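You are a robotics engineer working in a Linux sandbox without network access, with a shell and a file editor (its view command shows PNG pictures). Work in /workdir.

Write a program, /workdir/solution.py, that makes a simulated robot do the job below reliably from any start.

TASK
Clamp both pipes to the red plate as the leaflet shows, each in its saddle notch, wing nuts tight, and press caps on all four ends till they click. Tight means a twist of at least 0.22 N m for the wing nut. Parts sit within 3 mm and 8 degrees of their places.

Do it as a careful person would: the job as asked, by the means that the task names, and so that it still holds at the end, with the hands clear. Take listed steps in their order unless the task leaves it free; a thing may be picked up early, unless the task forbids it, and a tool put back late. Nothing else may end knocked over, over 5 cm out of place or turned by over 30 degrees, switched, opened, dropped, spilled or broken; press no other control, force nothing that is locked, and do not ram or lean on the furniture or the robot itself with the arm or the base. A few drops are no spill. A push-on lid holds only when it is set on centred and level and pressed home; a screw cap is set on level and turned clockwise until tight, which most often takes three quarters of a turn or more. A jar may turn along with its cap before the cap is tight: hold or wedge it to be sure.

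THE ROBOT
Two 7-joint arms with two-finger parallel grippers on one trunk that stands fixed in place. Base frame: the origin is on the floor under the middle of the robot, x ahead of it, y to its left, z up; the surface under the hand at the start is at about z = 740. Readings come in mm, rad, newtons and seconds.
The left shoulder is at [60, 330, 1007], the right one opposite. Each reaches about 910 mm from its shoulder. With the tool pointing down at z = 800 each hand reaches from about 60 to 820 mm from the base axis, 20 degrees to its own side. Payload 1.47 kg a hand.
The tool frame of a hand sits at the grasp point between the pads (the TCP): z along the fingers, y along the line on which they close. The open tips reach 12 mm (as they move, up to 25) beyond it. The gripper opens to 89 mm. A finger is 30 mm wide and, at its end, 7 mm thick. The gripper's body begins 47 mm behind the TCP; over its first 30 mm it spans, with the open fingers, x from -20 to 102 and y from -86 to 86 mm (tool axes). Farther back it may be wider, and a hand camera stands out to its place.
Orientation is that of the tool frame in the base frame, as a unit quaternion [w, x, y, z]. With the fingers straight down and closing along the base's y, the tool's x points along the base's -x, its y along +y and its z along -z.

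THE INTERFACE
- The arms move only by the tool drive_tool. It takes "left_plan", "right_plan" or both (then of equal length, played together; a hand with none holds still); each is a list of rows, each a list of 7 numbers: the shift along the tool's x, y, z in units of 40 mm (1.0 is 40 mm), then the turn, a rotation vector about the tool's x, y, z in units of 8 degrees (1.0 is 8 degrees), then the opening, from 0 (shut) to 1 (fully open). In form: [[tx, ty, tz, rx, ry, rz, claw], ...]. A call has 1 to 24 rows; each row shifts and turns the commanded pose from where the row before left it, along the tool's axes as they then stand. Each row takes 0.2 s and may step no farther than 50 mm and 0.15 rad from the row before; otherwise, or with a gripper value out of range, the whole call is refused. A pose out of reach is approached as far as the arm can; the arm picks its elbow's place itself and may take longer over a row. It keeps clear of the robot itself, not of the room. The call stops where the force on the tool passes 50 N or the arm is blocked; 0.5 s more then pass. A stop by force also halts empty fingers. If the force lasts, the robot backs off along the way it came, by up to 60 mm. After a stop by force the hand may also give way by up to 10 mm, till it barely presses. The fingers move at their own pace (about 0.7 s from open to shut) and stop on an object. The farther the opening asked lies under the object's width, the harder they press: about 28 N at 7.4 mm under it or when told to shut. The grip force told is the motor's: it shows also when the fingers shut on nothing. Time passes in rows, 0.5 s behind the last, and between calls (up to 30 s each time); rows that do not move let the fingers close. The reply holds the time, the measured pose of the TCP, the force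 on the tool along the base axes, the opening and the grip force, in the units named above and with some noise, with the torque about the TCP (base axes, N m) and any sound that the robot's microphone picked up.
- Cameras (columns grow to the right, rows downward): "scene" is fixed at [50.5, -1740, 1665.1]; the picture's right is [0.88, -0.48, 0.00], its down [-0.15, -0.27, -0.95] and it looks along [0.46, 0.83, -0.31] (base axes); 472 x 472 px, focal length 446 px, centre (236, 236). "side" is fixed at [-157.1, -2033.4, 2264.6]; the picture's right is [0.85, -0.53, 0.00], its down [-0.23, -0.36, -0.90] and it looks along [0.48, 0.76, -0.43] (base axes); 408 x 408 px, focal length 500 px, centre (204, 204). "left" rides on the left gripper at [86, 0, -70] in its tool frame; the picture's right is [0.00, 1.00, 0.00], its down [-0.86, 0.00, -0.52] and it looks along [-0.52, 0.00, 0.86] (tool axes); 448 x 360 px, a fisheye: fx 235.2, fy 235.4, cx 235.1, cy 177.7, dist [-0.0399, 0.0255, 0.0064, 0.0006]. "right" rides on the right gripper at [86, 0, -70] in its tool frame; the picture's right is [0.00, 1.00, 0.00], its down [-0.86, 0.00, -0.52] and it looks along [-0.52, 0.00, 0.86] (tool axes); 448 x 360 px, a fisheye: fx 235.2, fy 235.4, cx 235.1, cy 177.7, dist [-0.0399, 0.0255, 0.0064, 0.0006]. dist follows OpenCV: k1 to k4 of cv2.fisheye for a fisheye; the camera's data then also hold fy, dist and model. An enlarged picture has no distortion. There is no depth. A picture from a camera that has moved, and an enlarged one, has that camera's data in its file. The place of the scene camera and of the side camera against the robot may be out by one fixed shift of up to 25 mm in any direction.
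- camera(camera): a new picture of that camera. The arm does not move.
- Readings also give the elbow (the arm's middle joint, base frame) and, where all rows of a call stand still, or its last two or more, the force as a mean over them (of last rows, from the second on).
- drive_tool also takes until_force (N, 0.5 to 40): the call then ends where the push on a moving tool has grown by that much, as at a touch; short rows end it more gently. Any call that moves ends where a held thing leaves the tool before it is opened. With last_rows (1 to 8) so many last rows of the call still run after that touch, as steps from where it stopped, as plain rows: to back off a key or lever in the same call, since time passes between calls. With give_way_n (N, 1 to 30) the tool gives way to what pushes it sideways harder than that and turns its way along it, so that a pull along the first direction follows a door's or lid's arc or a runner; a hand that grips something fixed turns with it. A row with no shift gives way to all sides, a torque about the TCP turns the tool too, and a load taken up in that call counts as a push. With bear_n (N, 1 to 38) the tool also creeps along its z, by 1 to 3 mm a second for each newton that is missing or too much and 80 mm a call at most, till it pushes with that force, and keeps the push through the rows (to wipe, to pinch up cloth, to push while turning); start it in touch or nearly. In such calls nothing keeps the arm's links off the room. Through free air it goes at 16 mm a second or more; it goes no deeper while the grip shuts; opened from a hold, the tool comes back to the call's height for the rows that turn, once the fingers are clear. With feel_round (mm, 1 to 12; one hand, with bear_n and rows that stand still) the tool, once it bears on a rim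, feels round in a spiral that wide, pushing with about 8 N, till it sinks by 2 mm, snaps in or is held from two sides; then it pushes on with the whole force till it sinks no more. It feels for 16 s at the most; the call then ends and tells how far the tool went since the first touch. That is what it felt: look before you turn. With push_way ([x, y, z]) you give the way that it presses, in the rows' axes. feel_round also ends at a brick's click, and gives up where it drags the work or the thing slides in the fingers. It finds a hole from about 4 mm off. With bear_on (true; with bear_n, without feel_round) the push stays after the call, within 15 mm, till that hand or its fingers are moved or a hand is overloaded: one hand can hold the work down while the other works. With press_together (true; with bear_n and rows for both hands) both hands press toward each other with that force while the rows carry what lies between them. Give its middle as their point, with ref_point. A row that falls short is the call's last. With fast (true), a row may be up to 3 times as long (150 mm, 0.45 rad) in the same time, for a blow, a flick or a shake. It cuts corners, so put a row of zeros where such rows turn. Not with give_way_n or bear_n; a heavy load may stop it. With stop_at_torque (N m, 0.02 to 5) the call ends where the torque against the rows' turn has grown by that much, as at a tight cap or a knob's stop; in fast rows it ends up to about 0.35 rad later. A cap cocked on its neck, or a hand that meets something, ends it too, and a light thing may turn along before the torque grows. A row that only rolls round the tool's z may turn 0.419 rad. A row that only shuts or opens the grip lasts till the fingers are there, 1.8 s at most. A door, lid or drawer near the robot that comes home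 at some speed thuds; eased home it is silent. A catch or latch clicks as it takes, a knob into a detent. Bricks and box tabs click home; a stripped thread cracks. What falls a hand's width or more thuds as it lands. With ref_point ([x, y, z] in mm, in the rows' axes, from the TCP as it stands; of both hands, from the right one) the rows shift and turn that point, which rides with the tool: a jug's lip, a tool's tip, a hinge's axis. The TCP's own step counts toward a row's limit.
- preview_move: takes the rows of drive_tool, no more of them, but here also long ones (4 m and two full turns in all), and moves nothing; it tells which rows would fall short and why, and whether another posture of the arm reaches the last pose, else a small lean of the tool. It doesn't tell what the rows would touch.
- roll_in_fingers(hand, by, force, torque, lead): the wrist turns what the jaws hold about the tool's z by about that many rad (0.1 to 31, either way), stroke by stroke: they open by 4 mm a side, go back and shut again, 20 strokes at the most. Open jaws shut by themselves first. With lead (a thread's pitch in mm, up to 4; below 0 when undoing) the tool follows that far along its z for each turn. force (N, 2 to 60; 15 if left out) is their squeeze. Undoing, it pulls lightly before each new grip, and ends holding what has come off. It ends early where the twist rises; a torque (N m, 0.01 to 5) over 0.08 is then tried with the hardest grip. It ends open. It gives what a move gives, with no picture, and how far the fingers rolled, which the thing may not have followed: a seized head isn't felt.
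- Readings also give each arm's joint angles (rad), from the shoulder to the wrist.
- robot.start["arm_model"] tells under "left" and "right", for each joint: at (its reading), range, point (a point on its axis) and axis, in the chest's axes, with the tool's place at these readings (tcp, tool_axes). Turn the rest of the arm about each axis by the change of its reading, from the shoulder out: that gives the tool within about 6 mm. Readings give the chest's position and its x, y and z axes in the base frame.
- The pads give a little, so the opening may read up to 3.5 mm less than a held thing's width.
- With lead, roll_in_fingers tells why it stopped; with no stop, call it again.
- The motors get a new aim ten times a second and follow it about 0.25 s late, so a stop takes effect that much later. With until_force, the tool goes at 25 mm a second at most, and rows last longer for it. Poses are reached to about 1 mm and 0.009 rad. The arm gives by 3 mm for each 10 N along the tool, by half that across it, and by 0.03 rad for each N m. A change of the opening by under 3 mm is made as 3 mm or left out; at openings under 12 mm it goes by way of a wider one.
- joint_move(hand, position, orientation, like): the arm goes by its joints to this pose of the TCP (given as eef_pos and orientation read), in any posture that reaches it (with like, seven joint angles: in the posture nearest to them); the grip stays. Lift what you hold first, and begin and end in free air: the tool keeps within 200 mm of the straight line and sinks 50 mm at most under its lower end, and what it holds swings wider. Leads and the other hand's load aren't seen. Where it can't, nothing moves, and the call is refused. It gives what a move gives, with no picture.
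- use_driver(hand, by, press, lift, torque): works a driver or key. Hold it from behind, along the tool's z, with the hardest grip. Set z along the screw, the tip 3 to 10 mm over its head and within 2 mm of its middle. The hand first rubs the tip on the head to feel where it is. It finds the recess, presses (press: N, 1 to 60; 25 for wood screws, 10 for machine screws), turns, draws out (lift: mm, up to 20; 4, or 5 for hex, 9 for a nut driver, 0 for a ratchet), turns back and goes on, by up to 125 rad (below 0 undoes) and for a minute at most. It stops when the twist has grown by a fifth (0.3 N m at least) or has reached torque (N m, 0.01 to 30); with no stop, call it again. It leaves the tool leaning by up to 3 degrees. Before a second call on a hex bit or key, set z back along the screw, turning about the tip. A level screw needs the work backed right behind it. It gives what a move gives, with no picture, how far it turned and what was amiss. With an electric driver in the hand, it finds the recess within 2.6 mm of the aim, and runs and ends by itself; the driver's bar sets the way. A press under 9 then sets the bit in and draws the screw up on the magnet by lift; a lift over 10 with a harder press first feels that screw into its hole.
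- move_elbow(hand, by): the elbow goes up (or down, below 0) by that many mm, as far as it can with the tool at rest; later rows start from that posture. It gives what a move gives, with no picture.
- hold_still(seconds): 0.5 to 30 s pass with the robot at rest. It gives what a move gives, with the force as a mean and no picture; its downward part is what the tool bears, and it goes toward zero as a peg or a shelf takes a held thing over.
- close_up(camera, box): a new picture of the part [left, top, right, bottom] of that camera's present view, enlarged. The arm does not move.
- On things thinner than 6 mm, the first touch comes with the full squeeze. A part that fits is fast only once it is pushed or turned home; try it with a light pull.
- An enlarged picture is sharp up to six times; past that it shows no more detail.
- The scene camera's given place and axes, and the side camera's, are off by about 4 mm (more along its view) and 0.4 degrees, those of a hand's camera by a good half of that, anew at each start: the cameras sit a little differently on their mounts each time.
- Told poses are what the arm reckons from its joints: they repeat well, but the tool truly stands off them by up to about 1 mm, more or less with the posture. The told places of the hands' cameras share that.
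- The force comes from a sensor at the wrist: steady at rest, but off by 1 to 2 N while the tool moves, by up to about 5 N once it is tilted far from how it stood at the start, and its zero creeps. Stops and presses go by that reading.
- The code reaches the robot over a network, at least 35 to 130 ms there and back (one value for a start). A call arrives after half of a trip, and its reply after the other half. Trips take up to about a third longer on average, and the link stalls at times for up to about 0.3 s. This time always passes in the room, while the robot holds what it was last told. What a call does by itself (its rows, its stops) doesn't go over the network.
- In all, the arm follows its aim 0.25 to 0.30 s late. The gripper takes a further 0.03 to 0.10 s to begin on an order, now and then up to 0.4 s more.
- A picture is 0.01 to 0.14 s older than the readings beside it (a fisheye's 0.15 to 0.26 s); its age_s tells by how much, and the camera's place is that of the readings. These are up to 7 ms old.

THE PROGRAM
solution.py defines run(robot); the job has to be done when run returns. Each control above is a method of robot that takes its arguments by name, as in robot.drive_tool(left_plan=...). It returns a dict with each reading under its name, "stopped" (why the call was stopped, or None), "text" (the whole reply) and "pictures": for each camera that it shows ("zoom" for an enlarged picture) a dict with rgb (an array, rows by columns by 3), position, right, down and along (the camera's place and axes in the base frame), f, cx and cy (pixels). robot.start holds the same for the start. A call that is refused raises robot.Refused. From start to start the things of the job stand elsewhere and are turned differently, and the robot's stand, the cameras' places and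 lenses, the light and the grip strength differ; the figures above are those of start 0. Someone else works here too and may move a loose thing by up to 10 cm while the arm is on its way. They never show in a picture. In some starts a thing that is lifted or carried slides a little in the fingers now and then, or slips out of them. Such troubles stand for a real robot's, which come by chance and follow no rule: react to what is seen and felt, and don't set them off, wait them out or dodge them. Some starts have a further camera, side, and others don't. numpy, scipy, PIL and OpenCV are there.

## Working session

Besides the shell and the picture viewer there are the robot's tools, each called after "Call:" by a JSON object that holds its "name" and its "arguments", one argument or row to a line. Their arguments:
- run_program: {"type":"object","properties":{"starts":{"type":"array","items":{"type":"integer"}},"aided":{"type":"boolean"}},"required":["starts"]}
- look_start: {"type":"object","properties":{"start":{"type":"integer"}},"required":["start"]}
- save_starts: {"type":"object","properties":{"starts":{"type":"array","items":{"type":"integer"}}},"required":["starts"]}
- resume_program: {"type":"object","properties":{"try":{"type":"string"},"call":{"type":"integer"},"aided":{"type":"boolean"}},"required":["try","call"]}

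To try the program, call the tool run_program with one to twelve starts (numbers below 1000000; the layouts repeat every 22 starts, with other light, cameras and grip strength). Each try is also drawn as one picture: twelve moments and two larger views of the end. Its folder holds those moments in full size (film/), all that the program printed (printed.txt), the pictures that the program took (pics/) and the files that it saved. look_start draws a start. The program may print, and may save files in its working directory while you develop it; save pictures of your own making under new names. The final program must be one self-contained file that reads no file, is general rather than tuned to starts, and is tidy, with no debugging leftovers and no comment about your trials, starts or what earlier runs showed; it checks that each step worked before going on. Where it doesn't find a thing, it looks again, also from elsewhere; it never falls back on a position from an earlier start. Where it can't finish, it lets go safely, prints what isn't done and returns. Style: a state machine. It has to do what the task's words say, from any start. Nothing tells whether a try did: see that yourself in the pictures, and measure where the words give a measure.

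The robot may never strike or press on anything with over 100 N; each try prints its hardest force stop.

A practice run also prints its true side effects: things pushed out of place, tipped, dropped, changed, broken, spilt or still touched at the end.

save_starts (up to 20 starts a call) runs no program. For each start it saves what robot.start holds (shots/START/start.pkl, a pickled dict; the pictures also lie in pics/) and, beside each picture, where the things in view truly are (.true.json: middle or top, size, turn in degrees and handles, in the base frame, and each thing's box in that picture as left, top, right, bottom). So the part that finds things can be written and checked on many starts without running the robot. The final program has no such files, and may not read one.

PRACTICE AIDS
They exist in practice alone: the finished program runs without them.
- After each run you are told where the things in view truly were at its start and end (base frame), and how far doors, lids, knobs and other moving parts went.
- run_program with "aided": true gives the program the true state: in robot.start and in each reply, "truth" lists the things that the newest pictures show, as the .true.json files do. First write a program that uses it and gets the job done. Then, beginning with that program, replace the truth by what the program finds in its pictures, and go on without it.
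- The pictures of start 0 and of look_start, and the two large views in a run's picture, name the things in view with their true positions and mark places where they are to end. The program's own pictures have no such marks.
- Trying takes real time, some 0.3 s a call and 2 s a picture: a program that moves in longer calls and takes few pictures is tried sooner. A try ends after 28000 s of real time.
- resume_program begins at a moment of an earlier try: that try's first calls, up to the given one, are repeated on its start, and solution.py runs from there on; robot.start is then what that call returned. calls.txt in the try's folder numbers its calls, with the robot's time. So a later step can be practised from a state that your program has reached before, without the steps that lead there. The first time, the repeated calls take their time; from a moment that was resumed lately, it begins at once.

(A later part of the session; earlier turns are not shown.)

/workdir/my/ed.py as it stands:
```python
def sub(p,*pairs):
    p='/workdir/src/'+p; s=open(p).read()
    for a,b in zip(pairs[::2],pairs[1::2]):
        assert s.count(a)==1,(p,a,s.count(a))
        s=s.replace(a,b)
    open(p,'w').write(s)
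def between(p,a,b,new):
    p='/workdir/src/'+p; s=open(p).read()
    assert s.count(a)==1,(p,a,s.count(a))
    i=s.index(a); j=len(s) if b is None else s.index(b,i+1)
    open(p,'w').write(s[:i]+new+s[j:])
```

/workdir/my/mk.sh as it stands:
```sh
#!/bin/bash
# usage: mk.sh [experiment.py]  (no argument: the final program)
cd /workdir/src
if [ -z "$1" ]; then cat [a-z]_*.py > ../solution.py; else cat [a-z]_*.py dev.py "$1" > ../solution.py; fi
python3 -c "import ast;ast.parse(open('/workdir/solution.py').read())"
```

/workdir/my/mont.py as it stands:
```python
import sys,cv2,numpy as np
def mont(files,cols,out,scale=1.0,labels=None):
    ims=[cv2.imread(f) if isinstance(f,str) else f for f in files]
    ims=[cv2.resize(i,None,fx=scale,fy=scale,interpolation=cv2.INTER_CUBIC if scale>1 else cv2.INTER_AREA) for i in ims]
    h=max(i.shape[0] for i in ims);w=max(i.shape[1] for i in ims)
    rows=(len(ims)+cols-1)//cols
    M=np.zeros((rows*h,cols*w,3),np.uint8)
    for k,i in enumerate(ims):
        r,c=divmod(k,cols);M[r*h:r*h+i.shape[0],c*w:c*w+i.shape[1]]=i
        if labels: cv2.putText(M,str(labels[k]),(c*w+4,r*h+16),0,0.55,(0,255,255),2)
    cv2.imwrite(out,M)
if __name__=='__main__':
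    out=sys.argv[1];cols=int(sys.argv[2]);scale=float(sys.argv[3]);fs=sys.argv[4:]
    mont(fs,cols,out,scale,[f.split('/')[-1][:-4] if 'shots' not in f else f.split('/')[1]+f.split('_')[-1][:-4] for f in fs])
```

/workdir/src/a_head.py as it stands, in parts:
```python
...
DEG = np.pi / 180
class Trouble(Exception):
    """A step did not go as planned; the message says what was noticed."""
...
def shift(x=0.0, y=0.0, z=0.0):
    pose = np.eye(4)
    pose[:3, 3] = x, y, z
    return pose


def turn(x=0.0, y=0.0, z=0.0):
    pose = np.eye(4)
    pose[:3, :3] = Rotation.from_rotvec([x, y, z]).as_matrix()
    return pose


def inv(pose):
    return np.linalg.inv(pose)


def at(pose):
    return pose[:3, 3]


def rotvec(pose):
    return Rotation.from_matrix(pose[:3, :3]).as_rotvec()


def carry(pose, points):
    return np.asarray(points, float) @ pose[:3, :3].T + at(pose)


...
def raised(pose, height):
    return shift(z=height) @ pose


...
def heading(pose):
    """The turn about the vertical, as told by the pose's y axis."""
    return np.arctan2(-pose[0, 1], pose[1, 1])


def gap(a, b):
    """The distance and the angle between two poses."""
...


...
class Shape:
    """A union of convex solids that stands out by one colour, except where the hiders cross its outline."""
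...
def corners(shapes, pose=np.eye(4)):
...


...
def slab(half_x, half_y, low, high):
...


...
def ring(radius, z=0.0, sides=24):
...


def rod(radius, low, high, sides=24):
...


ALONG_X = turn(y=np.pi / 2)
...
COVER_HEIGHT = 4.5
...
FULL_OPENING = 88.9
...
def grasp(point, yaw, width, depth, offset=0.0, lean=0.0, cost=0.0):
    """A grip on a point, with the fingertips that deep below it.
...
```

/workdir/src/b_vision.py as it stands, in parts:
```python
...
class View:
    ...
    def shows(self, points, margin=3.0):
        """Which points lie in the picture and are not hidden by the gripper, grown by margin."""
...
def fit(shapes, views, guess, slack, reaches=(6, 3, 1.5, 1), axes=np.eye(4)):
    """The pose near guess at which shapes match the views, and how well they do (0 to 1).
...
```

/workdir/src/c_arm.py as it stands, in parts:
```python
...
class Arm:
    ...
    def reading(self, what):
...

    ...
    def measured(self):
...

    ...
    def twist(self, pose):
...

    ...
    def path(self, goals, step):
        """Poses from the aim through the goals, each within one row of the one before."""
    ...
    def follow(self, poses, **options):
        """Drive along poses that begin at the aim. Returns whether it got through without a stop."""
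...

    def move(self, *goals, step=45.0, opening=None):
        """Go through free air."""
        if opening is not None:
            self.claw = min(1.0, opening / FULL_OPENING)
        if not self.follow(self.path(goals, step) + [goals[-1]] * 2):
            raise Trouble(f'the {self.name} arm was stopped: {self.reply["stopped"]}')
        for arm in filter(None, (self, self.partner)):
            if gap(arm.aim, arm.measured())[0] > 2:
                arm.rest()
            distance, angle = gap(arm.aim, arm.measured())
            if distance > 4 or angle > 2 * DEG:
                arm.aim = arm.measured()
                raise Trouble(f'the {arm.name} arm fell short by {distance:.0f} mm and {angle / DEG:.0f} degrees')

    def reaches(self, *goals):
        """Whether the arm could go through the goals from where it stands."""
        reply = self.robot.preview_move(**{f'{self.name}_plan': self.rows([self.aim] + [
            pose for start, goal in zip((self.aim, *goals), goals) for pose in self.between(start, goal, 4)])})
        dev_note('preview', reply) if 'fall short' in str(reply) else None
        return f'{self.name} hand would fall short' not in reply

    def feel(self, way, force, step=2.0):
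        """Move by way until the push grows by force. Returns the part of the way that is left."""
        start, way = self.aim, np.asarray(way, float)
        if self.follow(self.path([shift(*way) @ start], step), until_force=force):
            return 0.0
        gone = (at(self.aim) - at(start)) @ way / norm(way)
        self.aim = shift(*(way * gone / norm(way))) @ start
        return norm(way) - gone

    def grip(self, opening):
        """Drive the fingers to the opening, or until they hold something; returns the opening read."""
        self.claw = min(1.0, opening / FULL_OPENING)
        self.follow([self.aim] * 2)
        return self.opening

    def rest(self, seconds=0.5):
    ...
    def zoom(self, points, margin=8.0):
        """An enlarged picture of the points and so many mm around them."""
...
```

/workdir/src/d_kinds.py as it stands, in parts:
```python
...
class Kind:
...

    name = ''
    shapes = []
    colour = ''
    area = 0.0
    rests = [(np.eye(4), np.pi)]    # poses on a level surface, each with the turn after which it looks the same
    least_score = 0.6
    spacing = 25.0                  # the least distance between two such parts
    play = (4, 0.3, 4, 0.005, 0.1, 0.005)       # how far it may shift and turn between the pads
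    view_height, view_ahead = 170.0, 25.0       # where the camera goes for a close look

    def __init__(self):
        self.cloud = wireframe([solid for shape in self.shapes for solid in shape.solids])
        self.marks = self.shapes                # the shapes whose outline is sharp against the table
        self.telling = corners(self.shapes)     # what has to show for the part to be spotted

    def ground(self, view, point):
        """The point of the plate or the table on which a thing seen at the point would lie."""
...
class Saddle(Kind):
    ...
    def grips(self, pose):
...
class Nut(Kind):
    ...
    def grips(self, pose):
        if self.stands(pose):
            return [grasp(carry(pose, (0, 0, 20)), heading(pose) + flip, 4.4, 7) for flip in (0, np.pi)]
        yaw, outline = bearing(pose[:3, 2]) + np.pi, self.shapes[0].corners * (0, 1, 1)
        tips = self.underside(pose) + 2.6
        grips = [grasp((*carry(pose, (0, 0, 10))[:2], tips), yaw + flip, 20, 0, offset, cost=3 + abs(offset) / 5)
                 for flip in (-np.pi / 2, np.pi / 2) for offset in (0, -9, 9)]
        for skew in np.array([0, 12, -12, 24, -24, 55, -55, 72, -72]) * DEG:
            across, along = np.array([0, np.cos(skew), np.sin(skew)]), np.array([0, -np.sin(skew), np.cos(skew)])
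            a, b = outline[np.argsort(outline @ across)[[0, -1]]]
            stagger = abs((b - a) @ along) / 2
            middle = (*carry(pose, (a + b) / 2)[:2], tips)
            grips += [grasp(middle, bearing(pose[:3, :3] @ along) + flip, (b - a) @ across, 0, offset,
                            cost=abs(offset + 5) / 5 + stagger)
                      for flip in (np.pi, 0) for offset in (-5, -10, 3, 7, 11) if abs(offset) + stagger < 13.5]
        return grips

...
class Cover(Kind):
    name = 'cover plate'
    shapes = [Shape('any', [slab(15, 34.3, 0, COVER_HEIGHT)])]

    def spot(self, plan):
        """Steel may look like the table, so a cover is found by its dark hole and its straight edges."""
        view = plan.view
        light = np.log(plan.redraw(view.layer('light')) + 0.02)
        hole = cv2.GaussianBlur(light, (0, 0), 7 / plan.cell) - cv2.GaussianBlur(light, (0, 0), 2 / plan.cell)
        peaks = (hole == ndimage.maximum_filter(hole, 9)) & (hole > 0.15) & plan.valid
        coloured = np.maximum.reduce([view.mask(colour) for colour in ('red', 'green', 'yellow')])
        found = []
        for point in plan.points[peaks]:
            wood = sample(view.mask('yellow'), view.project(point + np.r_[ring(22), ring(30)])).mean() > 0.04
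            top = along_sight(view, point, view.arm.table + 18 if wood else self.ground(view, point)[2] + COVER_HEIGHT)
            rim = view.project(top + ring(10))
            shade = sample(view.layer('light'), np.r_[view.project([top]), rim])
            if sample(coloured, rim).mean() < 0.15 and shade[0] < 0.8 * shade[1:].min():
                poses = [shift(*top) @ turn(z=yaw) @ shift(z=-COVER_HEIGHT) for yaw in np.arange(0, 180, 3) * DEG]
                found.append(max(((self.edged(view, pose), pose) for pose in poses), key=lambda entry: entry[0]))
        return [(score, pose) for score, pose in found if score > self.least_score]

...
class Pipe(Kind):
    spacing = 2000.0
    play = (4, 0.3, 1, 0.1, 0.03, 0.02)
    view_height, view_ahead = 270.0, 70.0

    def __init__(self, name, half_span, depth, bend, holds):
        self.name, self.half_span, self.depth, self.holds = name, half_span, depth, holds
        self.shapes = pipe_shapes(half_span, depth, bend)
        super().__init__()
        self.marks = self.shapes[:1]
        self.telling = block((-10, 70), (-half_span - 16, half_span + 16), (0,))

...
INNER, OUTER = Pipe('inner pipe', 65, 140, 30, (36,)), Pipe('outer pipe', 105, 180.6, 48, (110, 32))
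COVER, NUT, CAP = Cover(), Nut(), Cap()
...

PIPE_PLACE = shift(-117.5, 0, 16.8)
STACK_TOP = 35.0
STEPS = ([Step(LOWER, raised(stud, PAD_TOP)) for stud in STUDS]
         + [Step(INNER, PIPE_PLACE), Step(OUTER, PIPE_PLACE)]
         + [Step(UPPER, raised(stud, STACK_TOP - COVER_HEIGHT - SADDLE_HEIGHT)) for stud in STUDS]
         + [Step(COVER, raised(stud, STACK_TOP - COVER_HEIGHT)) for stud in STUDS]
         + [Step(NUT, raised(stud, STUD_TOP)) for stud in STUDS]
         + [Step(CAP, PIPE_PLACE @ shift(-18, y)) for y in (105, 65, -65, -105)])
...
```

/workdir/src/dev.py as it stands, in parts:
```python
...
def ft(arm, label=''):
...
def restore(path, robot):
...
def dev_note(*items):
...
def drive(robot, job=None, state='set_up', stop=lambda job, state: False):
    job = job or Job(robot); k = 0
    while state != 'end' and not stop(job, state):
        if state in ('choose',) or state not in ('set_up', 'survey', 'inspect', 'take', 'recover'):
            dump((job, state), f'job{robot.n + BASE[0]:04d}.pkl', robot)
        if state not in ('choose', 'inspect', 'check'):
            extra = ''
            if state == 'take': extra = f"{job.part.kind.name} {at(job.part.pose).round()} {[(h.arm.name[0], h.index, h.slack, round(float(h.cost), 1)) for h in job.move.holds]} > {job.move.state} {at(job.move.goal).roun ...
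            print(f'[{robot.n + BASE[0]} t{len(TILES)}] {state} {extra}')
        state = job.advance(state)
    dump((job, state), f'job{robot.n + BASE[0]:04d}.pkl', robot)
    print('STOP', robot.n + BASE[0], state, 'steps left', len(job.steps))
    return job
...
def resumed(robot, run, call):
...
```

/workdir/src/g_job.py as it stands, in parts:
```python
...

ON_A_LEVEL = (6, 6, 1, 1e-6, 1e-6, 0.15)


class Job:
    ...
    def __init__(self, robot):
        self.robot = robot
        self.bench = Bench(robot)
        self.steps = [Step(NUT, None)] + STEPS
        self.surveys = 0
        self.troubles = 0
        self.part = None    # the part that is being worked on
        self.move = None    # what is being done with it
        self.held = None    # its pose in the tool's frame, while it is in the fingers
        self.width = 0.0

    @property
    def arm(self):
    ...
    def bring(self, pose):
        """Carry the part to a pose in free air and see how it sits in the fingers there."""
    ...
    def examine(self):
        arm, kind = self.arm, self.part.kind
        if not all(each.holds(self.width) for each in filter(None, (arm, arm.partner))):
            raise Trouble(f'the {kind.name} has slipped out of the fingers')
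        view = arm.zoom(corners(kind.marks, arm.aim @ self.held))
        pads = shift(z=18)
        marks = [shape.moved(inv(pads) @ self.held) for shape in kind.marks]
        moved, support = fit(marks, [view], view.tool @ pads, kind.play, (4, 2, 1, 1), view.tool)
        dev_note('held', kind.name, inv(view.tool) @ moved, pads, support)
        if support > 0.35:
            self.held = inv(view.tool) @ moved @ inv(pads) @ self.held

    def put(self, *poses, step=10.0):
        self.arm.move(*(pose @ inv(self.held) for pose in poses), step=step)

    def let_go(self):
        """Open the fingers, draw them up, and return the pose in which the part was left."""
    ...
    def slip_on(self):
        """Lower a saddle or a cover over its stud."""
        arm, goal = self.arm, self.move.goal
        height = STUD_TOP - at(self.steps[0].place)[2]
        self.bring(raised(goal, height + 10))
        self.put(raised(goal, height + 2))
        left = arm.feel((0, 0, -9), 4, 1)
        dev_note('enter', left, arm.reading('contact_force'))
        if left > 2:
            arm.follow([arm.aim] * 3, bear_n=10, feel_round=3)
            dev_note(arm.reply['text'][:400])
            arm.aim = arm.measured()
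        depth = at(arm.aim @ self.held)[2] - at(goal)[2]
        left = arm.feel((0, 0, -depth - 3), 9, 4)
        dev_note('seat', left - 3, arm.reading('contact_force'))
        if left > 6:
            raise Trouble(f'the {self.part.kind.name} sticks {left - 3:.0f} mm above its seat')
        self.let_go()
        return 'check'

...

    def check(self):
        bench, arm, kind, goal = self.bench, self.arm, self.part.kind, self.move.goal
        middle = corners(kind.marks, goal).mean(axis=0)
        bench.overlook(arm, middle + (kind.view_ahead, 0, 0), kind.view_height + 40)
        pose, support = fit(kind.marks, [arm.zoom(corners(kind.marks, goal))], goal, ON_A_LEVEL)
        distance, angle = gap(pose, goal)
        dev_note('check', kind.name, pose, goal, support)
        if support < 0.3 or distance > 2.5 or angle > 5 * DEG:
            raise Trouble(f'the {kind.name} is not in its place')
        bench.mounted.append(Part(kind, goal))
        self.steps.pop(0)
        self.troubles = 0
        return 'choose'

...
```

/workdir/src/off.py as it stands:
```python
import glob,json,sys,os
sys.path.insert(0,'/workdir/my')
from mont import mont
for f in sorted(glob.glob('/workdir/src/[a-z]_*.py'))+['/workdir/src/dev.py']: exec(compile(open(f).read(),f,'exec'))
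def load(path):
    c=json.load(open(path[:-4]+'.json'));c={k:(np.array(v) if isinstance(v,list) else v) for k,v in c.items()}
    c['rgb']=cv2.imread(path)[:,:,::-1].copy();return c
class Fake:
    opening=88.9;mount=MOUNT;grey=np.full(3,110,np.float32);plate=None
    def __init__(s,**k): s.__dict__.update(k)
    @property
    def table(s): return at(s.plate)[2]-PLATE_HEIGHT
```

```bash
cd /workdir/src; python3 - <<'E'
import sys; sys.path.insert(0,'/workdir/my')
from ed import *
sub('d_kinds.py','''    play = (4, 0.3, 4, 0.005, 0.1, 0.005)       # how far it may shift and turn between the pads
''','','''    play = (4, 0.3, 1, 0.1, 0.03, 0.02)
''','',
'''            return [grasp(carry(pose, (0, 0, 20)), heading(pose) + flip, 4.4, 7) for flip in (0, np.pi)]
''','''            return [grasp(carry(pose, (0, 0, 20)), heading(pose) + flip, 4.4, 5.5) for flip in (np.pi / 2, -np.pi / 2)]
''',
'''    shapes = [Shape('any', [slab(15, 34.3, 0, COVER_HEIGHT)])]

''','''    shapes = [Shape('any', [slab(15, 34.3, 0, COVER_HEIGHT)])]

    def __init__(self):
        super().__init__()
        self.marks = [Shape('any', [outline]) for outline in (slab(14.7, 34, COVER_HEIGHT, COVER_HEIGHT),
                                                              ring(4.7, COVER_HEIGHT))]

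''',"view.arm.table + 18 if wood","view.arm.table + 20 if wood",
'''PIPE_PLACE = shift(-117.5, 0, 16.8)
STACK_TOP = 35.0
''','''PIPE_PLACE = shift(-117.5, 0, 17)
STACK_TOP = 35.5
''')
between('c_arm.py','    def move(self','    def reaches','''    def move(self, *goals, step=45.0, opening=None):
        """Go through free air."""
        if opening is not None:
            self.claw = min(1.0, opening / FULL_OPENING)
        arms = list(filter(None, (self, self.partner)))
        for way in (goals, goals[-1:]):
            if not self.follow(self.path(way, step) + [goals[-1]] * 2):
                raise Trouble(f'the {self.name} arm was stopped: {self.reply["stopped"]}')
            if all([arm.arrived() for arm in arms]):
                return
            dev_note('short', gap(self.aim, goals[-1])[0])
        raise Trouble(f'the {self.name} arm fell short by {gap(self.aim, goals[-1])[0]:.0f} mm')

    def arrived(self):
        """Whether the tool is at its aim; if not, the aim becomes the pose that it has reached."""
        if gap(self.aim, self.measured())[0] > 2:
            self.rest()
        distance, angle = gap(self.aim, self.measured())
        if distance > 3 or angle > 2 * DEG:
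            self.aim = self.measured()
            return False
        return True

    def roll(self, angle, step=0.41, **options):
        """Turn about the tool's z, clockwise as seen from above. Returns whether it got through without a stop."""
        start, count = self.aim, int(abs(angle) / step) + 1
        return self.follow([start @ turn(z=part) for part in np.linspace(0, angle, count + 1)], **options)

''')
between('g_job.py','''        pads = shift(z=18)''','    def put(','''        if view.shows(corners(kind.marks, view.tool @ self.held), 0).mean() < 0.4:
            return
        x, _, z = corners(kind.marks, self.held).mean(axis=0) - at(arm.mount)
        pads = shift(z=18) @ turn(y=np.arctan2(x, z))
        marks = [shape.moved(inv(pads) @ self.held) for shape in kind.marks]
        for slack, reaches, enough in ((HELD_FAST, (2, 1, 1), 0.7), (SLIPPED, (7, 4, 2, 1, 1), 0.4)):
            moved, support = fit(marks, [view], view.tool @ pads, slack, reaches, view.tool @ pads)
            dev_note('held', kind.name, inv(view.tool) @ moved, pads, support)
            if support > enough:
                self.held = inv(view.tool) @ moved @ inv(pads) @ self.held
                return

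''')
sub('g_job.py','''ON_A_LEVEL = (6, 6, 1, 1e-6, 1e-6, 0.15)
''','''# The doubt in a part's shift and turn; for a held part, the third figure is along the line of sight.
ON_A_LEVEL = (6, 6, 1, 1e-6, 1e-6, 0.15)
ON_ITS_STUD = (1, 1, 4, 1e-6, 1e-6, 0.3)
HELD_FAST = (2, 0.3, 0.05, 1e-6, 1e-6, 1e-6)
SLIPPED = (5, 0.5, 2, 0.01, 0.1, 0.01)

WOUND_UP = 125 * DEG
PITCH = 1.25
''',
'''    def check(self):
''','''    def start_nut(self):
        """Set the nut on its stud and turn it on as far as the wrist goes."""
        arm = self.arm
        goal = self.move.goal @ turn(z=WOUND_UP - arm.twist(self.move.goal @ inv(self.held)))
        self.bring(raised(goal, 12))
        self.put(raised(goal, 2))
        ft(arm, 'above')
        left = arm.feel((0, 0, -8), 3, 1)
        ft(arm, f'touch {left - 6:.1f}')
        pivot = shift(*at(goal))
        for k in range(4):
            arm.follow([pivot @ turn(z=-angle) @ inv(pivot) @ arm.aim for angle in np.linspace(0, WOUND_UP / 2, 10)], bear_n=4)
            ft(arm, f'turned {arm.reply["stopped"]} {[k for k in arm.reply if "sound" in k]}')
        arm.aim = arm.measured()
        left = arm.feel((0, 0, 5), 6, 1)
        ft(arm, f'pull {left:.1f}')
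        self.part.pose = arm.aim @ self.held
        self.held = None
        return 'screw'

    def screw(self):
        arm, nut = self.arm, self.part
        arm.grip(50)
        view = arm.zoom(corners(NUT.marks, nut.pose))
        nut.pose, support = fit(NUT.marks, [view], nut.pose, ON_ITS_STUD)
        dev_note('nut', at(inv(arm.plate) @ nut.pose), heading(nut.pose) / DEG, support)
        tool = min((grip.tool for grip in NUT.grips(nut.pose)), key=lambda tool: abs(arm.twist(tool) - np.pi / 2))
        back = arm.twist(tool) - arm.twist(arm.aim)
        arm.roll(-back)
        arm.move(tool)
        arm.grip(0)
        free = arm.roll(np.pi, step=0.41 if at(inv(arm.plate) @ nut.pose)[2] > 37.5 else 0.14, stop_at_torque=0.25)
        print('   ', arm.reply['stopped'], arm.reading('ft_torque'), arm.reading('contact_force'), arm.opening, round(arm.twist(arm.aim) / DEG))
        nut.pose = arm.aim @ inv(tool) @ nut.pose
        if not free:
            print(arm.reply['text'][:200].replace('\\n', ' '), '...', arm.reply['text'][-300:])
            ft(arm, 'tight')
            return 'end'
        return 'screw'

    def check(self):
''')
E
sed -i "s/if state not in ('choose', 'inspect', 'check'):/if state not in ('choose', 'inspect', 'check', 'screw'):/" dev.py
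ls ../runs/017_start0/job02[789]*.pkl ../runs/017_start3/job027*.pkl
cat > x6.py <<'E'
@guarded
def run(robot):
    job, state = resumed(robot, '017_start0', 283)
    drive(robot, job, state, stop=lambda job, state: job.troubles >= 1 or robot.n > 220)
E
python3 - <<'E'
exec(open('off.py').read())
for f in sorted(glob.glob('/workdir/runs/017_start0/job02[789]*.pkl')): print(f,restore(f,None)[1])
E
```

```text
../runs/017_start0/job0270.pkl
../runs/017_start0/job0280.pkl
../runs/017_start0/job0283.pkl
../runs/017_start0/job0286.pkl
../runs/017_start3/job0270.pkl
../runs/017_start3/job0273.pkl
../runs/017_start3/job0278.pkl
/workdir/runs/017_start0/job0270.pkl slip_on
/workdir/runs/017_start0/job0280.pkl check
/workdir/runs/017_start0/job0283.pkl choose
/workdir/runs/017_start0/job0286.pkl choose
```

```bash
cd /workdir/src; bash ../my/mk.sh x6.py
```

```text
(no output)
```

Call:
{"name": "resume_program", "arguments": {
  "try": "017_start0",
  "call": 283
}}

```text
start 0: the program ran to its end; ended at 620 s after 95 calls; force stops 0; side effects: cp nut1 is still touched; picture: runs/018_start0/film.png
truly, at the start (base frame, mm): 
truly, at the end (base frame, mm): clamp half middle [561.0, -85.0, 777.0], turned 90.0 degrees; clamp half middle [560.0, 85.0, 777.0], turned 90.0 degrees; short pipe middle [554.0, 0.0, 784.0], turned -90.0 degrees; long pipe middle [574.0, 0.0, 784.0], turned -91.0 degrees; clamp half middle [561.0, -85.0, 792.0], turned 89.0 degrees; clamp half middle [561.0, 85.0, 791.0], turned -90.0 degrees; cover plate middle [560.0, 85.0, 800.0], turned 90.0 degrees; cover plate middle [559.0, -85.0, 801.0], turned 90.0 degrees; wing nut middle [392.0, -24.0, 747.0], turned 158.0 degrees; wing nut middle [560.0, 85.0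, 813.0], turned -117.0 degrees; pipe cap middle [419.0, -281.0, 758.0], turned -94.0 degrees; pipe cap middle [416.0, -324.0, 758.0], turned -94.0 degrees; pipe cap middle [413.0, -368.0, 758.0], turned -94.0 degrees; pipe cap middle [411.0, -412.0, 758.0], turned -94.0 degrees; parts board middle [418.0, -299.0, 748.0], turned -94.0 degrees; leaflet middle [912.0, -14.0, 873.0], turned -87.0 degrees
, 0, 14, 0.0)] > start_nut [560.  86. 816.]
[292 t4] start_nut 
above F [-0.05 -0.29 -0.18] T [0.03, -0.03, -0.02] w 3.8 g 26.1 p [560.4  85.5 856.2]
touch -6.2 F [-1.17 -0.02 -0.43] T [-0.05, 0.0, -0.01] w 3.8 g 26.0 p [560.3  85.  848.6]
turned None [] F [-2.05  0.11  3.26] T [0.06, 0.03, 0.03] w 3.8 g 25.8 p [560.2  85.1 848.3]
turned None [] F [-2.12  0.12  2.95] T [0.03, 0.03, 0.03] w 3.8 g 25.5 p [560.2  85.1 848.1]
turned None [] F [-3.35  0.98  4.84] T [-0.14, 0.06, 0.02] w 3.8 g 26.3 p [560.1  85.3 847.9]
turned None [] F [-2.04  0.63  3.22] T [0.07, 0.03, 0.02] w 3.8 g 25.9 p [560.2  85.3 847.6]
pull 0.0 F [ 0.89 -0.91 -5.29] T [0.02, -0.04, -0.02] w 3.8 g 26.1 p [560.2  85.3 847.7]
    nut [-46.98  84.94  42.99] -60.50 0.96
    None [-0.02 -0.04  0.02] [-0.3 -2.9  0.2] 3.8 -124
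    nut [-46.95  85.06  42.23] 119.13 0.97
    None [ 0.02 -0.07  0.04] [-3.4 -1.2 -0.3] 3.8 -125
    nut [-46.93  85.22  41.44] -61.20 0.98
    None [ 0.02 -0.05  0.04] [-1.1 -2.7 -0.1] 3.8 -125
    nut [-46.94  85.13  40.97] 118.78 0.98
    None [ 0.04 -0.05  0.  ] [-0.2 -0.4  0. ] 3.8 -125
    nut [-46.87  85.05  40.32] -61.20 0.98
    None [0.03 0.   0.  ] [-0.1  0.   0. ] 3.8 -125
    nut [-46.98  84.88  39.75] 119.03 0.98
    None [ 0.04 -0.03 -0.03] [ 1.1 -1.2 -2.4] 3.8 -125
    nut [-47.05  85.12  39.3 ] -60.88 0.98
    None [-0.02 -0.06  0.03] [ 1.1 -0.8 -0.5] 3.8 -125
    nut [-47.05  85.15  38.56] 119.39 0.98
    None [ 0.   -0.1   0.03] [-3.3 -1.1  0. ] 3.8 -125
    nut [-47.03  85.2   38.04] -60.80 0.98
    None [ 0.01 -0.02 -0.03] [ 1.2 -0.8 -2.4] 3.8 -125
    nut [-47.07  85.29  37.24] 119.25 0.99
    None [-0.02  0.   -0.02] [-0.2 -0.4  0. ] 3.8 -125
    nut [-46.91  85.02  36.6 ] -60.76 0.98
    stopped in row 20 (left hand): the torque grew by the amount asked; the commanded pose is now the measured one [-0.28  0.15 -0.13] [-0.3  1.1 -0.1] 3.8 -91
t: 619.0 left_eef_pos: [560.2, 85.1, 840.9] left_orientation: [0.0, -0.523, 0.853, 0.002] left_contact_force: [-0.3, 1.1, -0.1] left_ft_torque: [-0.28, 0.15, -0.13] left_width: 3.8 left_grasp_force: 2 ... w: [-31.9, -327.9, 1290.1]
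left joints allow a turn about the tool's z of: [2.094, -5.236]
chest position: [0.0, 0.0, 1006.8]
chest axes: [[1.0, 0.0, 0.0], [0.0, 1.0, 0.0], [0.0, 0.0, 1.0]]
stopped in row 20 (left hand): the torque grew by the amount asked; the commanded pose is now the measured one
tight F [-0.4   0.26 -0.05] T [0.26, -0.16, -0.05] w 3.8 g 26.0 p [560.2  85.1 840.9]
STOP 378 end steps left 6
```

```bash
cd /workdir/src; ls ../runs/018_start0/*.pkl | tail -3; tail -3 ../runs/018_start0/calls.txt; cat > x6.py <<'E'
@guarded
def run(robot):
    job, state = resumed(robot, '018_start0', 370)
    arm, nut = job.arm, job.part
    arm.grip(50)
    view = arm.zoom(corners(NUT.marks, nut.pose))
    nut.pose, support = fit(NUT.marks, [view], nut.pose, ON_ITS_STUD)
    tool = min((grip.tool for grip in NUT.grips(nut.pose)), key=lambda tool: abs(arm.twist(tool) - np.pi / 2))
    arm.roll(arm.twist(arm.aim) - arm.twist(tool)); arm.move(tool); arm.grip(0)
    arm.roll(80 * DEG); total = 80
    for k in range(26):
        arm.roll(6 * DEG, step=0.06); total += 6
        T = [arm.reading('ft_torque')[2]]; txt = arm.reply['text']
        for j in range(2): arm.rest(); T.append(arm.reading('ft_torque')[2])
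        print(total, np.array(T), arm.opening, arm.reading('grasp_force'), round(rotvec(inv(arm.aim) @ arm.measured())[2] / DEG, 1), txt[txt.index('chest axes'):].split('\n')[1:])
        if k % 6 == 5:
            p, s = fit(NUT.marks, [arm.zoom(corners(NUT.marks, nut.pose))], arm.aim @ inv(tool) @ nut.pose, ON_ITS_STUD)
        if arm.opening > 12: break
E
bash ../my/mk.sh x6.py
```

```text
../runs/018_start0/job0365.pkl
../runs/018_start0/job0371.pkl
../runs/018_start0/job0378.pkl
376 613.4 s drive_tool
377 619.0 s drive_tool
378 620.2 s hold_still
```

```bash
cd /workdir/src; sed -i "s/'018_start0', 370/'018_start0', 371/" x6.py; bash ../my/mk.sh x6.py
```

```text
(no output)
```

Call:
{"name": "resume_program", "arguments": {
  "try": "018_start0",
  "call": 371
}}

```text
start 0: the program ran to its end; ended at 691 s after 82 calls; force stops 0; side effects: cp nut1 is still touched; picture: runs/019_start0/film.png
truly, at the start (base frame, mm): 
truly, at the end (base frame, mm): clamp half middle [561.0, -85.0, 777.0], turned 90.0 degrees; clamp half middle [560.0, 85.0, 777.0], turned 90.0 degrees; short pipe middle [554.0, 0.0, 784.0], turned -90.0 degrees; long pipe middle [574.0, 0.0, 784.0], turned -91.0 degrees; clamp half middle [560.0, -85.0, 792.0], turned 90.0 degrees; clamp half middle [561.0, 85.0, 791.0], turned -91.0 degrees; cover plate middle [560.0, 85.0, 800.0], turned 89.0 degrees; cover plate middle [559.0, -85.0, 801.0], turned 90.0 degrees; wing nut middle [392.0, -24.0, 747.0], turned 158.0 degrees; wing nut middle [560.0, 85.0, 812.0], turned -177.0 degrees; pipe cap middle [419.0, -281.0, 758.0], turned -94.0 degrees; pipe cap middle [416.0, -324.0, 758.0], turned -94.0 degrees; pipe cap middle [413.0, -368.0, 758.0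], turned -94.0 degrees; pipe cap middle [411.0, -412.0, 758.0], turned -94.0 degrees; parts board middle [418.0, -299.0, 748.0], turned -94.0 degrees; leaflet middle [912.0, -14.0, 873.0], turned -87.0 degrees
86 [0.03 0.02 0.02] 3.8 25.6 -0.1 []
92 [0.03 0.02 0.02] 3.8 25.6 -0.2 []
98 [0.04 0.03 0.02] 3.8 25.7 0.1 []
104 [0.05 0.03 0.05] 3.8 25.6 -0.2 []
110 [0.09 0.03 0.04] 3.8 26.2 0.1 []
116 [0.06 0.05 0.05] 3.8 26.2 -0.0 []
122 [0.11 0.08 0.07] 3.8 26.0 0.2 []
128 [0.11 0.08 0.09] 3.8 26.0 -0.0 []
134 [0.15 0.07 0.05] 3.8 26.1 -0.1 []
140 [0.13 0.1  0.1 ] 3.8 26.2 -0.1 []
146 [0.24 0.1  0.02] 3.8 25.7 -0.1 []
152 [0.26 0.23 0.11] 3.8 25.7 0.0 []
158 [0.34 0.15 0.26] 3.8 25.8 -0.1 []
164 [0.28 0.29 0.29] 3.8 26.3 -0.2 []
170 [0.41 0.32 0.16] 3.8 25.9 -0.1 []
176 [0.53 0.47 0.22] 3.8 25.9 -0.4 []
182 [0.59 0.55 0.34] 4.5 26.0 -0.5 []
188 [0.75 0.69 0.49] 4.5 26.1 -0.8 []
194 [0.73 0.72 0.73] 5.2 26.4 -0.8 []
200 [0.85 0.82 0.77] 6.3 27.4 -0.8 []
206 [0.93 0.84 0.83] 7.7 27.6 -0.9 []
212 [0.91 0.81 0.81] 9.4 27.8 -0.8 []
218 [0.9  0.82 0.81] 11.5 28.0 -0.8 []
224 [0.96 0.82 0.81] 12.9 28.9 -1.0 []
```

```bash
cd /workdir/src; python3 - <<'E'
import sys; sys.path.insert(0,'/workdir/my')
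from ed import *
between('g_job.py','    def start_nut','    def check','''    def start_nut(self):
        """Set the nut on its stud and turn it on as far as the wrist goes."""
        arm = self.arm
        goal = self.move.goal @ turn(z=WOUND_UP - arm.twist(self.move.goal @ inv(self.held)))
        self.bring(raised(goal, 12))
        self.put(raised(goal, 2))
        left = arm.feel((0, 0, -11), 3, 1)
        dev_note('nut touch', left)
        if left > 6:
            arm.press(8, feel_round=3)
        axis = shift(*at(arm.aim @ self.held))
        arm.follow([axis @ turn(z=-angle) @ inv(axis) @ arm.aim for angle in np.linspace(0, 2 * WOUND_UP, 36)], bear_n=4)
        arm.aim = arm.measured()
        if not arm.feel((0, 0, 5), 5, 1):
            raise Trouble('the thread has not caught')
        self.part.pose, self.held = arm.aim @ self.held, None
        return 'screw'

    def screw(self):
        """Half a turn: let go of the wings, swing back, grip them again and turn."""
        arm, nut = self.arm, self.part
        arm.grip(50)
        nut.pose, support = fit(NUT.marks, [arm.zoom(corners(NUT.marks, nut.pose))], nut.pose, ON_ITS_STUD)
        height = at(nut.pose)[2] - at(arm.plate)[2] - STACK_TOP
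        self.strokes += 1
        if support < 0.4 or self.strokes > 30:
            raise Trouble('the wing nut does not run down its stud')
        tool = min((grip.tool for grip in NUT.grips(nut.pose)), key=lambda tool: abs(arm.twist(tool) - np.pi / 2))
        arm.roll(arm.twist(arm.aim) - arm.twist(tool))
        arm.move(tool)
        arm.grip(0)
        free = arm.roll(np.pi, step=0.41 if height > 2.2 else 0.14, stop_at_torque=0.3)
        nut.pose = arm.aim @ inv(tool) @ nut.pose
        if not free and height > 2.5:
            raise Trouble(f'the wing nut binds {height:.0f} mm above the cover plate')
        if not free: dev_note('strokes', self.strokes, height)
        return 'screw' if free else 'tighten'

    def tighten(self):
        arm, nut = self.arm, self.part
        self.held, self.width = inv(arm.aim) @ nut.pose, 25.0
        for _ in range(12):
            arm.roll(4 * DEG, step=0.04)
            dev_note(arm.reading('ft_torque')[2], arm.opening)
            if arm.reading('ft_torque')[2] > TIGHT or arm.opening > 7 and arm.reading('ft_torque')[2] > TIGHT / 1.5:
                self.move = self.move._replace(goal=self.let_go())
                return 'check'
        raise Trouble('the wing nut does not get tight')

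    def press_cap(self):
        arm, goal = self.arm, self.move.goal
        pipe = next(part for part in self.bench.mounted if part.kind in (INNER, OUTER)
                    and abs(part.kind.half_span - abs(at(self.steps[0].place)[1])) < 1)
        self.bring(goal @ shift(-21))
        hexagon = Shape('yellow', [carry(ALONG_X, rod(12.7, -7.5, 7.5, 6))], [carry(ALONG_X, rod(8, 7.5, 60))])
        guess = goal @ shift(18)
        seen, support = fit([hexagon], [arm.zoom(corners([hexagon], guess))], guess, (2, 2, 0.1, 1e-6, 1e-6, 1e-6), (3, 1.5, 1))
        dev_note('hexagon', seen, guess, support)
        goal = seen @ shift(-18)
        self.put(goal @ shift(-15))
        for k in range(9):
            left = arm.feel(goal[:3, 0] * 2.5, 30, 1)
            txt = arm.reply['text']
            print('   ', round(left, 1), at(inv(goal) @ arm.measured() @ self.held), arm.reading('contact_force'), txt[txt.index('chest axes'):].split('\\n')[1:], [k for k in arm.reply if k[:4] not in ('left', 'righ', 'ches')])
            if left or arm.reading('contact_force')[0] < -30: break
        self.examine()
        self.let_go()
        return 'check'

''')
sub('g_job.py','''PITCH = 1.25
''','''TIGHT = 0.45
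''','''        self.width = 0.0
''','''        self.width = 0.0
        self.strokes = 0
''','''        self.part.pose, self.held = arm.aim @ self.held, None
''','''        self.part.pose, self.held, self.strokes = arm.aim @ self.held, None, 0
''','''            arm.follow([arm.aim] * 3, bear_n=10, feel_round=3)
            dev_note(arm.reply['text'][:400])
            arm.aim = arm.measured()
''','''            arm.press(10, feel_round=3)
''')
sub('c_arm.py','''    def grip(self''','''    def press(self, force, **options):
        """Let the tool creep on until it pushes with that force."""
        self.follow([self.aim] * 3, bear_n=force, **options)
        dev_note('press', self.reply['text'].split('chest axes')[1].split('\\n')[1:])
        self.aim = self.measured()

    def grip(self''')
E
cat > x6.py <<'E'
@guarded
def run(robot):
    job, state = resumed(robot, '017_start0', 283)
    job.steps = STEPS[-len(job.steps):]
    drive(robot, job, state, stop=lambda job, state: job.troubles >= 1 or len(job.steps) < 3)
E
bash ../my/mk.sh x6.py
```

```text
(no output)
```

Call:
{"name": "resume_program", "arguments": {
  "try": "017_start0",
  "call": 283
}}

```text
start 0: the program ran to its end; ended at 512 s after 19 calls; force stops 0; side effects: cp nut1 is still touched; picture: runs/020_start0/film.png
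truly, at the start (base frame, mm): 
truly, at the end (base frame, mm): clamp half middle [561.0, -85.0, 777.0], turned 90.0 degrees; short pipe middle [554.0, 0.0, 784.0], turned -90.0 degrees; long pipe middle [574.0, 0.0, 784.0], turned -91.0 degrees; clamp half middle [561.0, -85.0, 791.0], turned 89.0 degrees; clamp half middle [561.0, 85.0, 791.0], turned -90.0 degrees; cover plate middle [560.0, 85.0, 800.0], turned 90.0 degrees; cover plate middle [559.0, -85.0, 800.0], turned 90.0 degrees; wing nut middle [392.0, -24.0, 747.0], turned 158.0 degrees; wing nut middle [560.0, 85.0, 819.0], turned 29.0 degrees; pipe cap middle [419.0, -281.0, 758.0], turned -94.0 degrees; pipe cap middle [416.0, -324.0, 758.0], turned -94.0 degrees; pipe cap middle [413.0, -368.0, 758.0], turned -94.0 degrees; pipe cap middle [411.0, -412.0, 758.0], turned -94.0 degrees; parts board middle [418.0, -299.0, 748.0], turned -94.0 degrees; leaflet middle [912.0, -14.0, 873.0], turned -87.0 degrees
[287 t1] take wing nut [408.  48. 740.] [('l', 0, 14, 0.0)] > start_nut [560.  86. 816.]
[292 t4] start_nut 
    nut touch 7.07
    press ['stopped in row 2 (left hand): it sank and bears again, or is held from two sides; the commanded pose is now the measured one']
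start_nut: the thread has not caught
STOP 302 recover steps left 6
```

```bash
cd /workdir/src; python3 - <<'E'
import sys; sys.path.insert(0,'/workdir/my')
from ed import *
sub('g_job.py','''        if not arm.feel((0, 0, 5), 5, 1):
            raise Trouble('the thread has not caught')
''','',
'''        free = arm.roll(np.pi, step=0.41 if height > 2.2 else 0.14, stop_at_torque=0.3)
''','''        bearing_down = {'bear_n': 4} if height > 7.9 else {}
        free = arm.roll(np.pi, step=0.41 if height > 2.2 else 0.14, stop_at_torque=0.3, **bearing_down)
        if self.strokes < 3: dev_note('height', height)
''')
E
bash ../my/mk.sh x6.py
```

```text
(no output)
```

Call:
{"name": "resume_program", "arguments": {
  "try": "017_start0",
  "call": 283
}}

```text
start 0: the program ran to its end; ended at 861 s after 248 calls; force stops 0; side effects: cp cap1 on the floor; picture: runs/021_start0/film.png
truly, at the start (base frame, mm): 
truly, at the end (base frame, mm): clamp half middle [561.0, -85.0, 777.0], turned 90.0 degrees; clamp half middle [560.0, 85.0, 777.0], turned 90.0 degrees; short pipe middle [554.0, 0.0, 784.0], turned -90.0 degrees; long pipe middle [574.0, 0.0, 784.0], turned -91.0 degrees; clamp half middle [561.0, -85.0, 791.0], turned 89.0 degrees; clamp half middle [561.0, 85.0, 791.0], turned -91.0 degrees; cover plate middle [560.0, 85.0, 800.0], turned 90.0 degrees; cover plate middle [560.0, -85.0, 800.0], turned 90.0 degrees; wing nut middle [560.0, -85.0, 812.0], turned 105.0 degrees; wing nut middle [560.0, 85.0, 812.0], turned -140.0 degrees; pipe cap middle [470.0, 106.0, 783.0], turned -90.0 degrees; pipe cap middle [240.0, -61.0, 228.0], turned -11.0 degrees; pipe cap middle [413.0, -368.0, 758.0], turned -94.0 degrees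; pipe cap middle [411.0, -412.0, 758.0], turned -94.0 degrees; parts board middle [418.0, -299.0, 748.0], turned -94.0 degrees; tags carton middle [440.0, 760.0, 780.0], turned 174.0 degrees
[287 t1] take wing nut [408.  48. 740.] [('l', 0, 14, 0.0)] > start_nut [560.  86. 816.]
[292 t4] start_nut 
    nut touch 2.37
    height 7.31
    height 6.75
    strokes 11 0.84
[367 t15] tighten 
    0.19 3.80
    0.23 4.50
    0.33 4.50
    0.39 4.50
    0.48 4.50
    check wing nut d [0.42 1.48 0.62] r [0.   0.   1.67] 0.77
    variants 0.99 0.70
[383 t18] take wing nut [388. -33. 749.] [('r', 6, 14, 0.0)] > set_down [428.  -9. 745.]
[388 t21] set_down 
    held wing nut d [0.55 0.   0.58] r [-0.  0.  0.] 0.99
    left 1.59
[402 t23] take wing nut [426.  -9. 739.] [('r', 1, 14, 0.0)] > start_nut [560. -84. 816.]
[407 t26] start_nut 
    nut touch 3.17
    height 6.00
    height 5.92
    strokes 11 -0.21
[480 t37] tighten 
    0.19 3.80
    0.25 4.50
    0.33 4.50
    0.46 4.50
    check wing nut d [-0.32  1.04 -0.42] r [ 0.   -0.    1.86] 0.93
[493 t39] take cap [ 419. -280.  759.] [('r', 1, 14, 1.0)] > press_cap [471. 106. 784.]
[498 t42] press_cap 
    held cap d [ 0.09 -0.01  0.09] r [-0. -0.  0.] 0.85
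    hexagon d [0.5  1.16 0.03] r [-0. -0. -0.] 0.99
    0.0 [-12.06  -0.15   0.47] [-0.7  0.2 -0.2] [] ['stopped', 'text', 't', 'pictures']
    0.0 [-10.46  -0.05   0.47] [-2.   0.8  0.1] [] ['stopped', 'text', 't', 'pictures']
    0.0 [-10.34  -0.14   0.63] [-7.9 -1.9  2.5] [] ['stopped', 'text', 't', 'pictures']
    0.0 [-10.08  -0.11   0.41] [-9.8 -1.7  2.5] [] ['stopped', 'text', 't', 'pictures']
    0.0 [-2.46 -0.29  0.57] [-0.4  0.8  0.8] [] ['stopped', 'text', 't', 'pictures']
    0.0 [-0.7   0.03  0.55] [-2.1  0.9  0.2] [] ['stopped', 'text', 't', 'pictures']
    0.0 [-0.48 -0.01  0.51] [-6.5 -0.4  1.8] [] ['stopped', 'text', 't', 'pictures']
    0.0 [-0.37  0.04  0.56] [-8.8 -1.8  3.1] [] ['stopped', 'text', 't', 'pictures']
    0.0 [-0.45  0.12  0.52] [-12.7  -3.9   6.1] [] ['stopped', 'text', 't', 'pictures']
    held cap d [-0.08  0.12 -0.06] r [-0.  0.  0.] 0.50
    held cap d [ 4.81 -0.02 -3.75] r [-0.15  7.07 -0.01] 0.53
    short 3.10
    check cap d [-1.63  1.2  -0.44] r [-0.    0.   -0.15] 0.82
[524 t48] take cap [ 417. -323.  759.] [('r', 1, 14, 0.7)] > press_cap [471.  66. 784.]
[529 t51] press_cap 
press_cap: the right arm was stopped: stopped in row 16 (right hand): the held thing left the tool; the commanded pose is now the measured one
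STOP 531 recover steps left 3
```

```bash
cd /workdir; python3 - <<'E'
import cv2,sys,glob
sys.path.insert(0,'my')
from mont import mont
a=cv2.imread('runs/021_start0/tiles02.png'); print(a.shape); cv2.imwrite('my/a.png',a)
E
tail -12 runs/021_start0/calls.txt
```

```text
(1080, 1800, 3)
520 844.9 s close_up
521 848.4 s drive_tool
522 848.5 s camera
523 849.0 s close_up
524 849.1 s preview_move
525 851.1 s drive_tool
526 851.2 s close_up
527 852.5 s drive_tool
528 854.5 s drive_tool
529 855.5 s drive_tool
530 857.1 s drive_tool
531 860.9 s drive_tool
```

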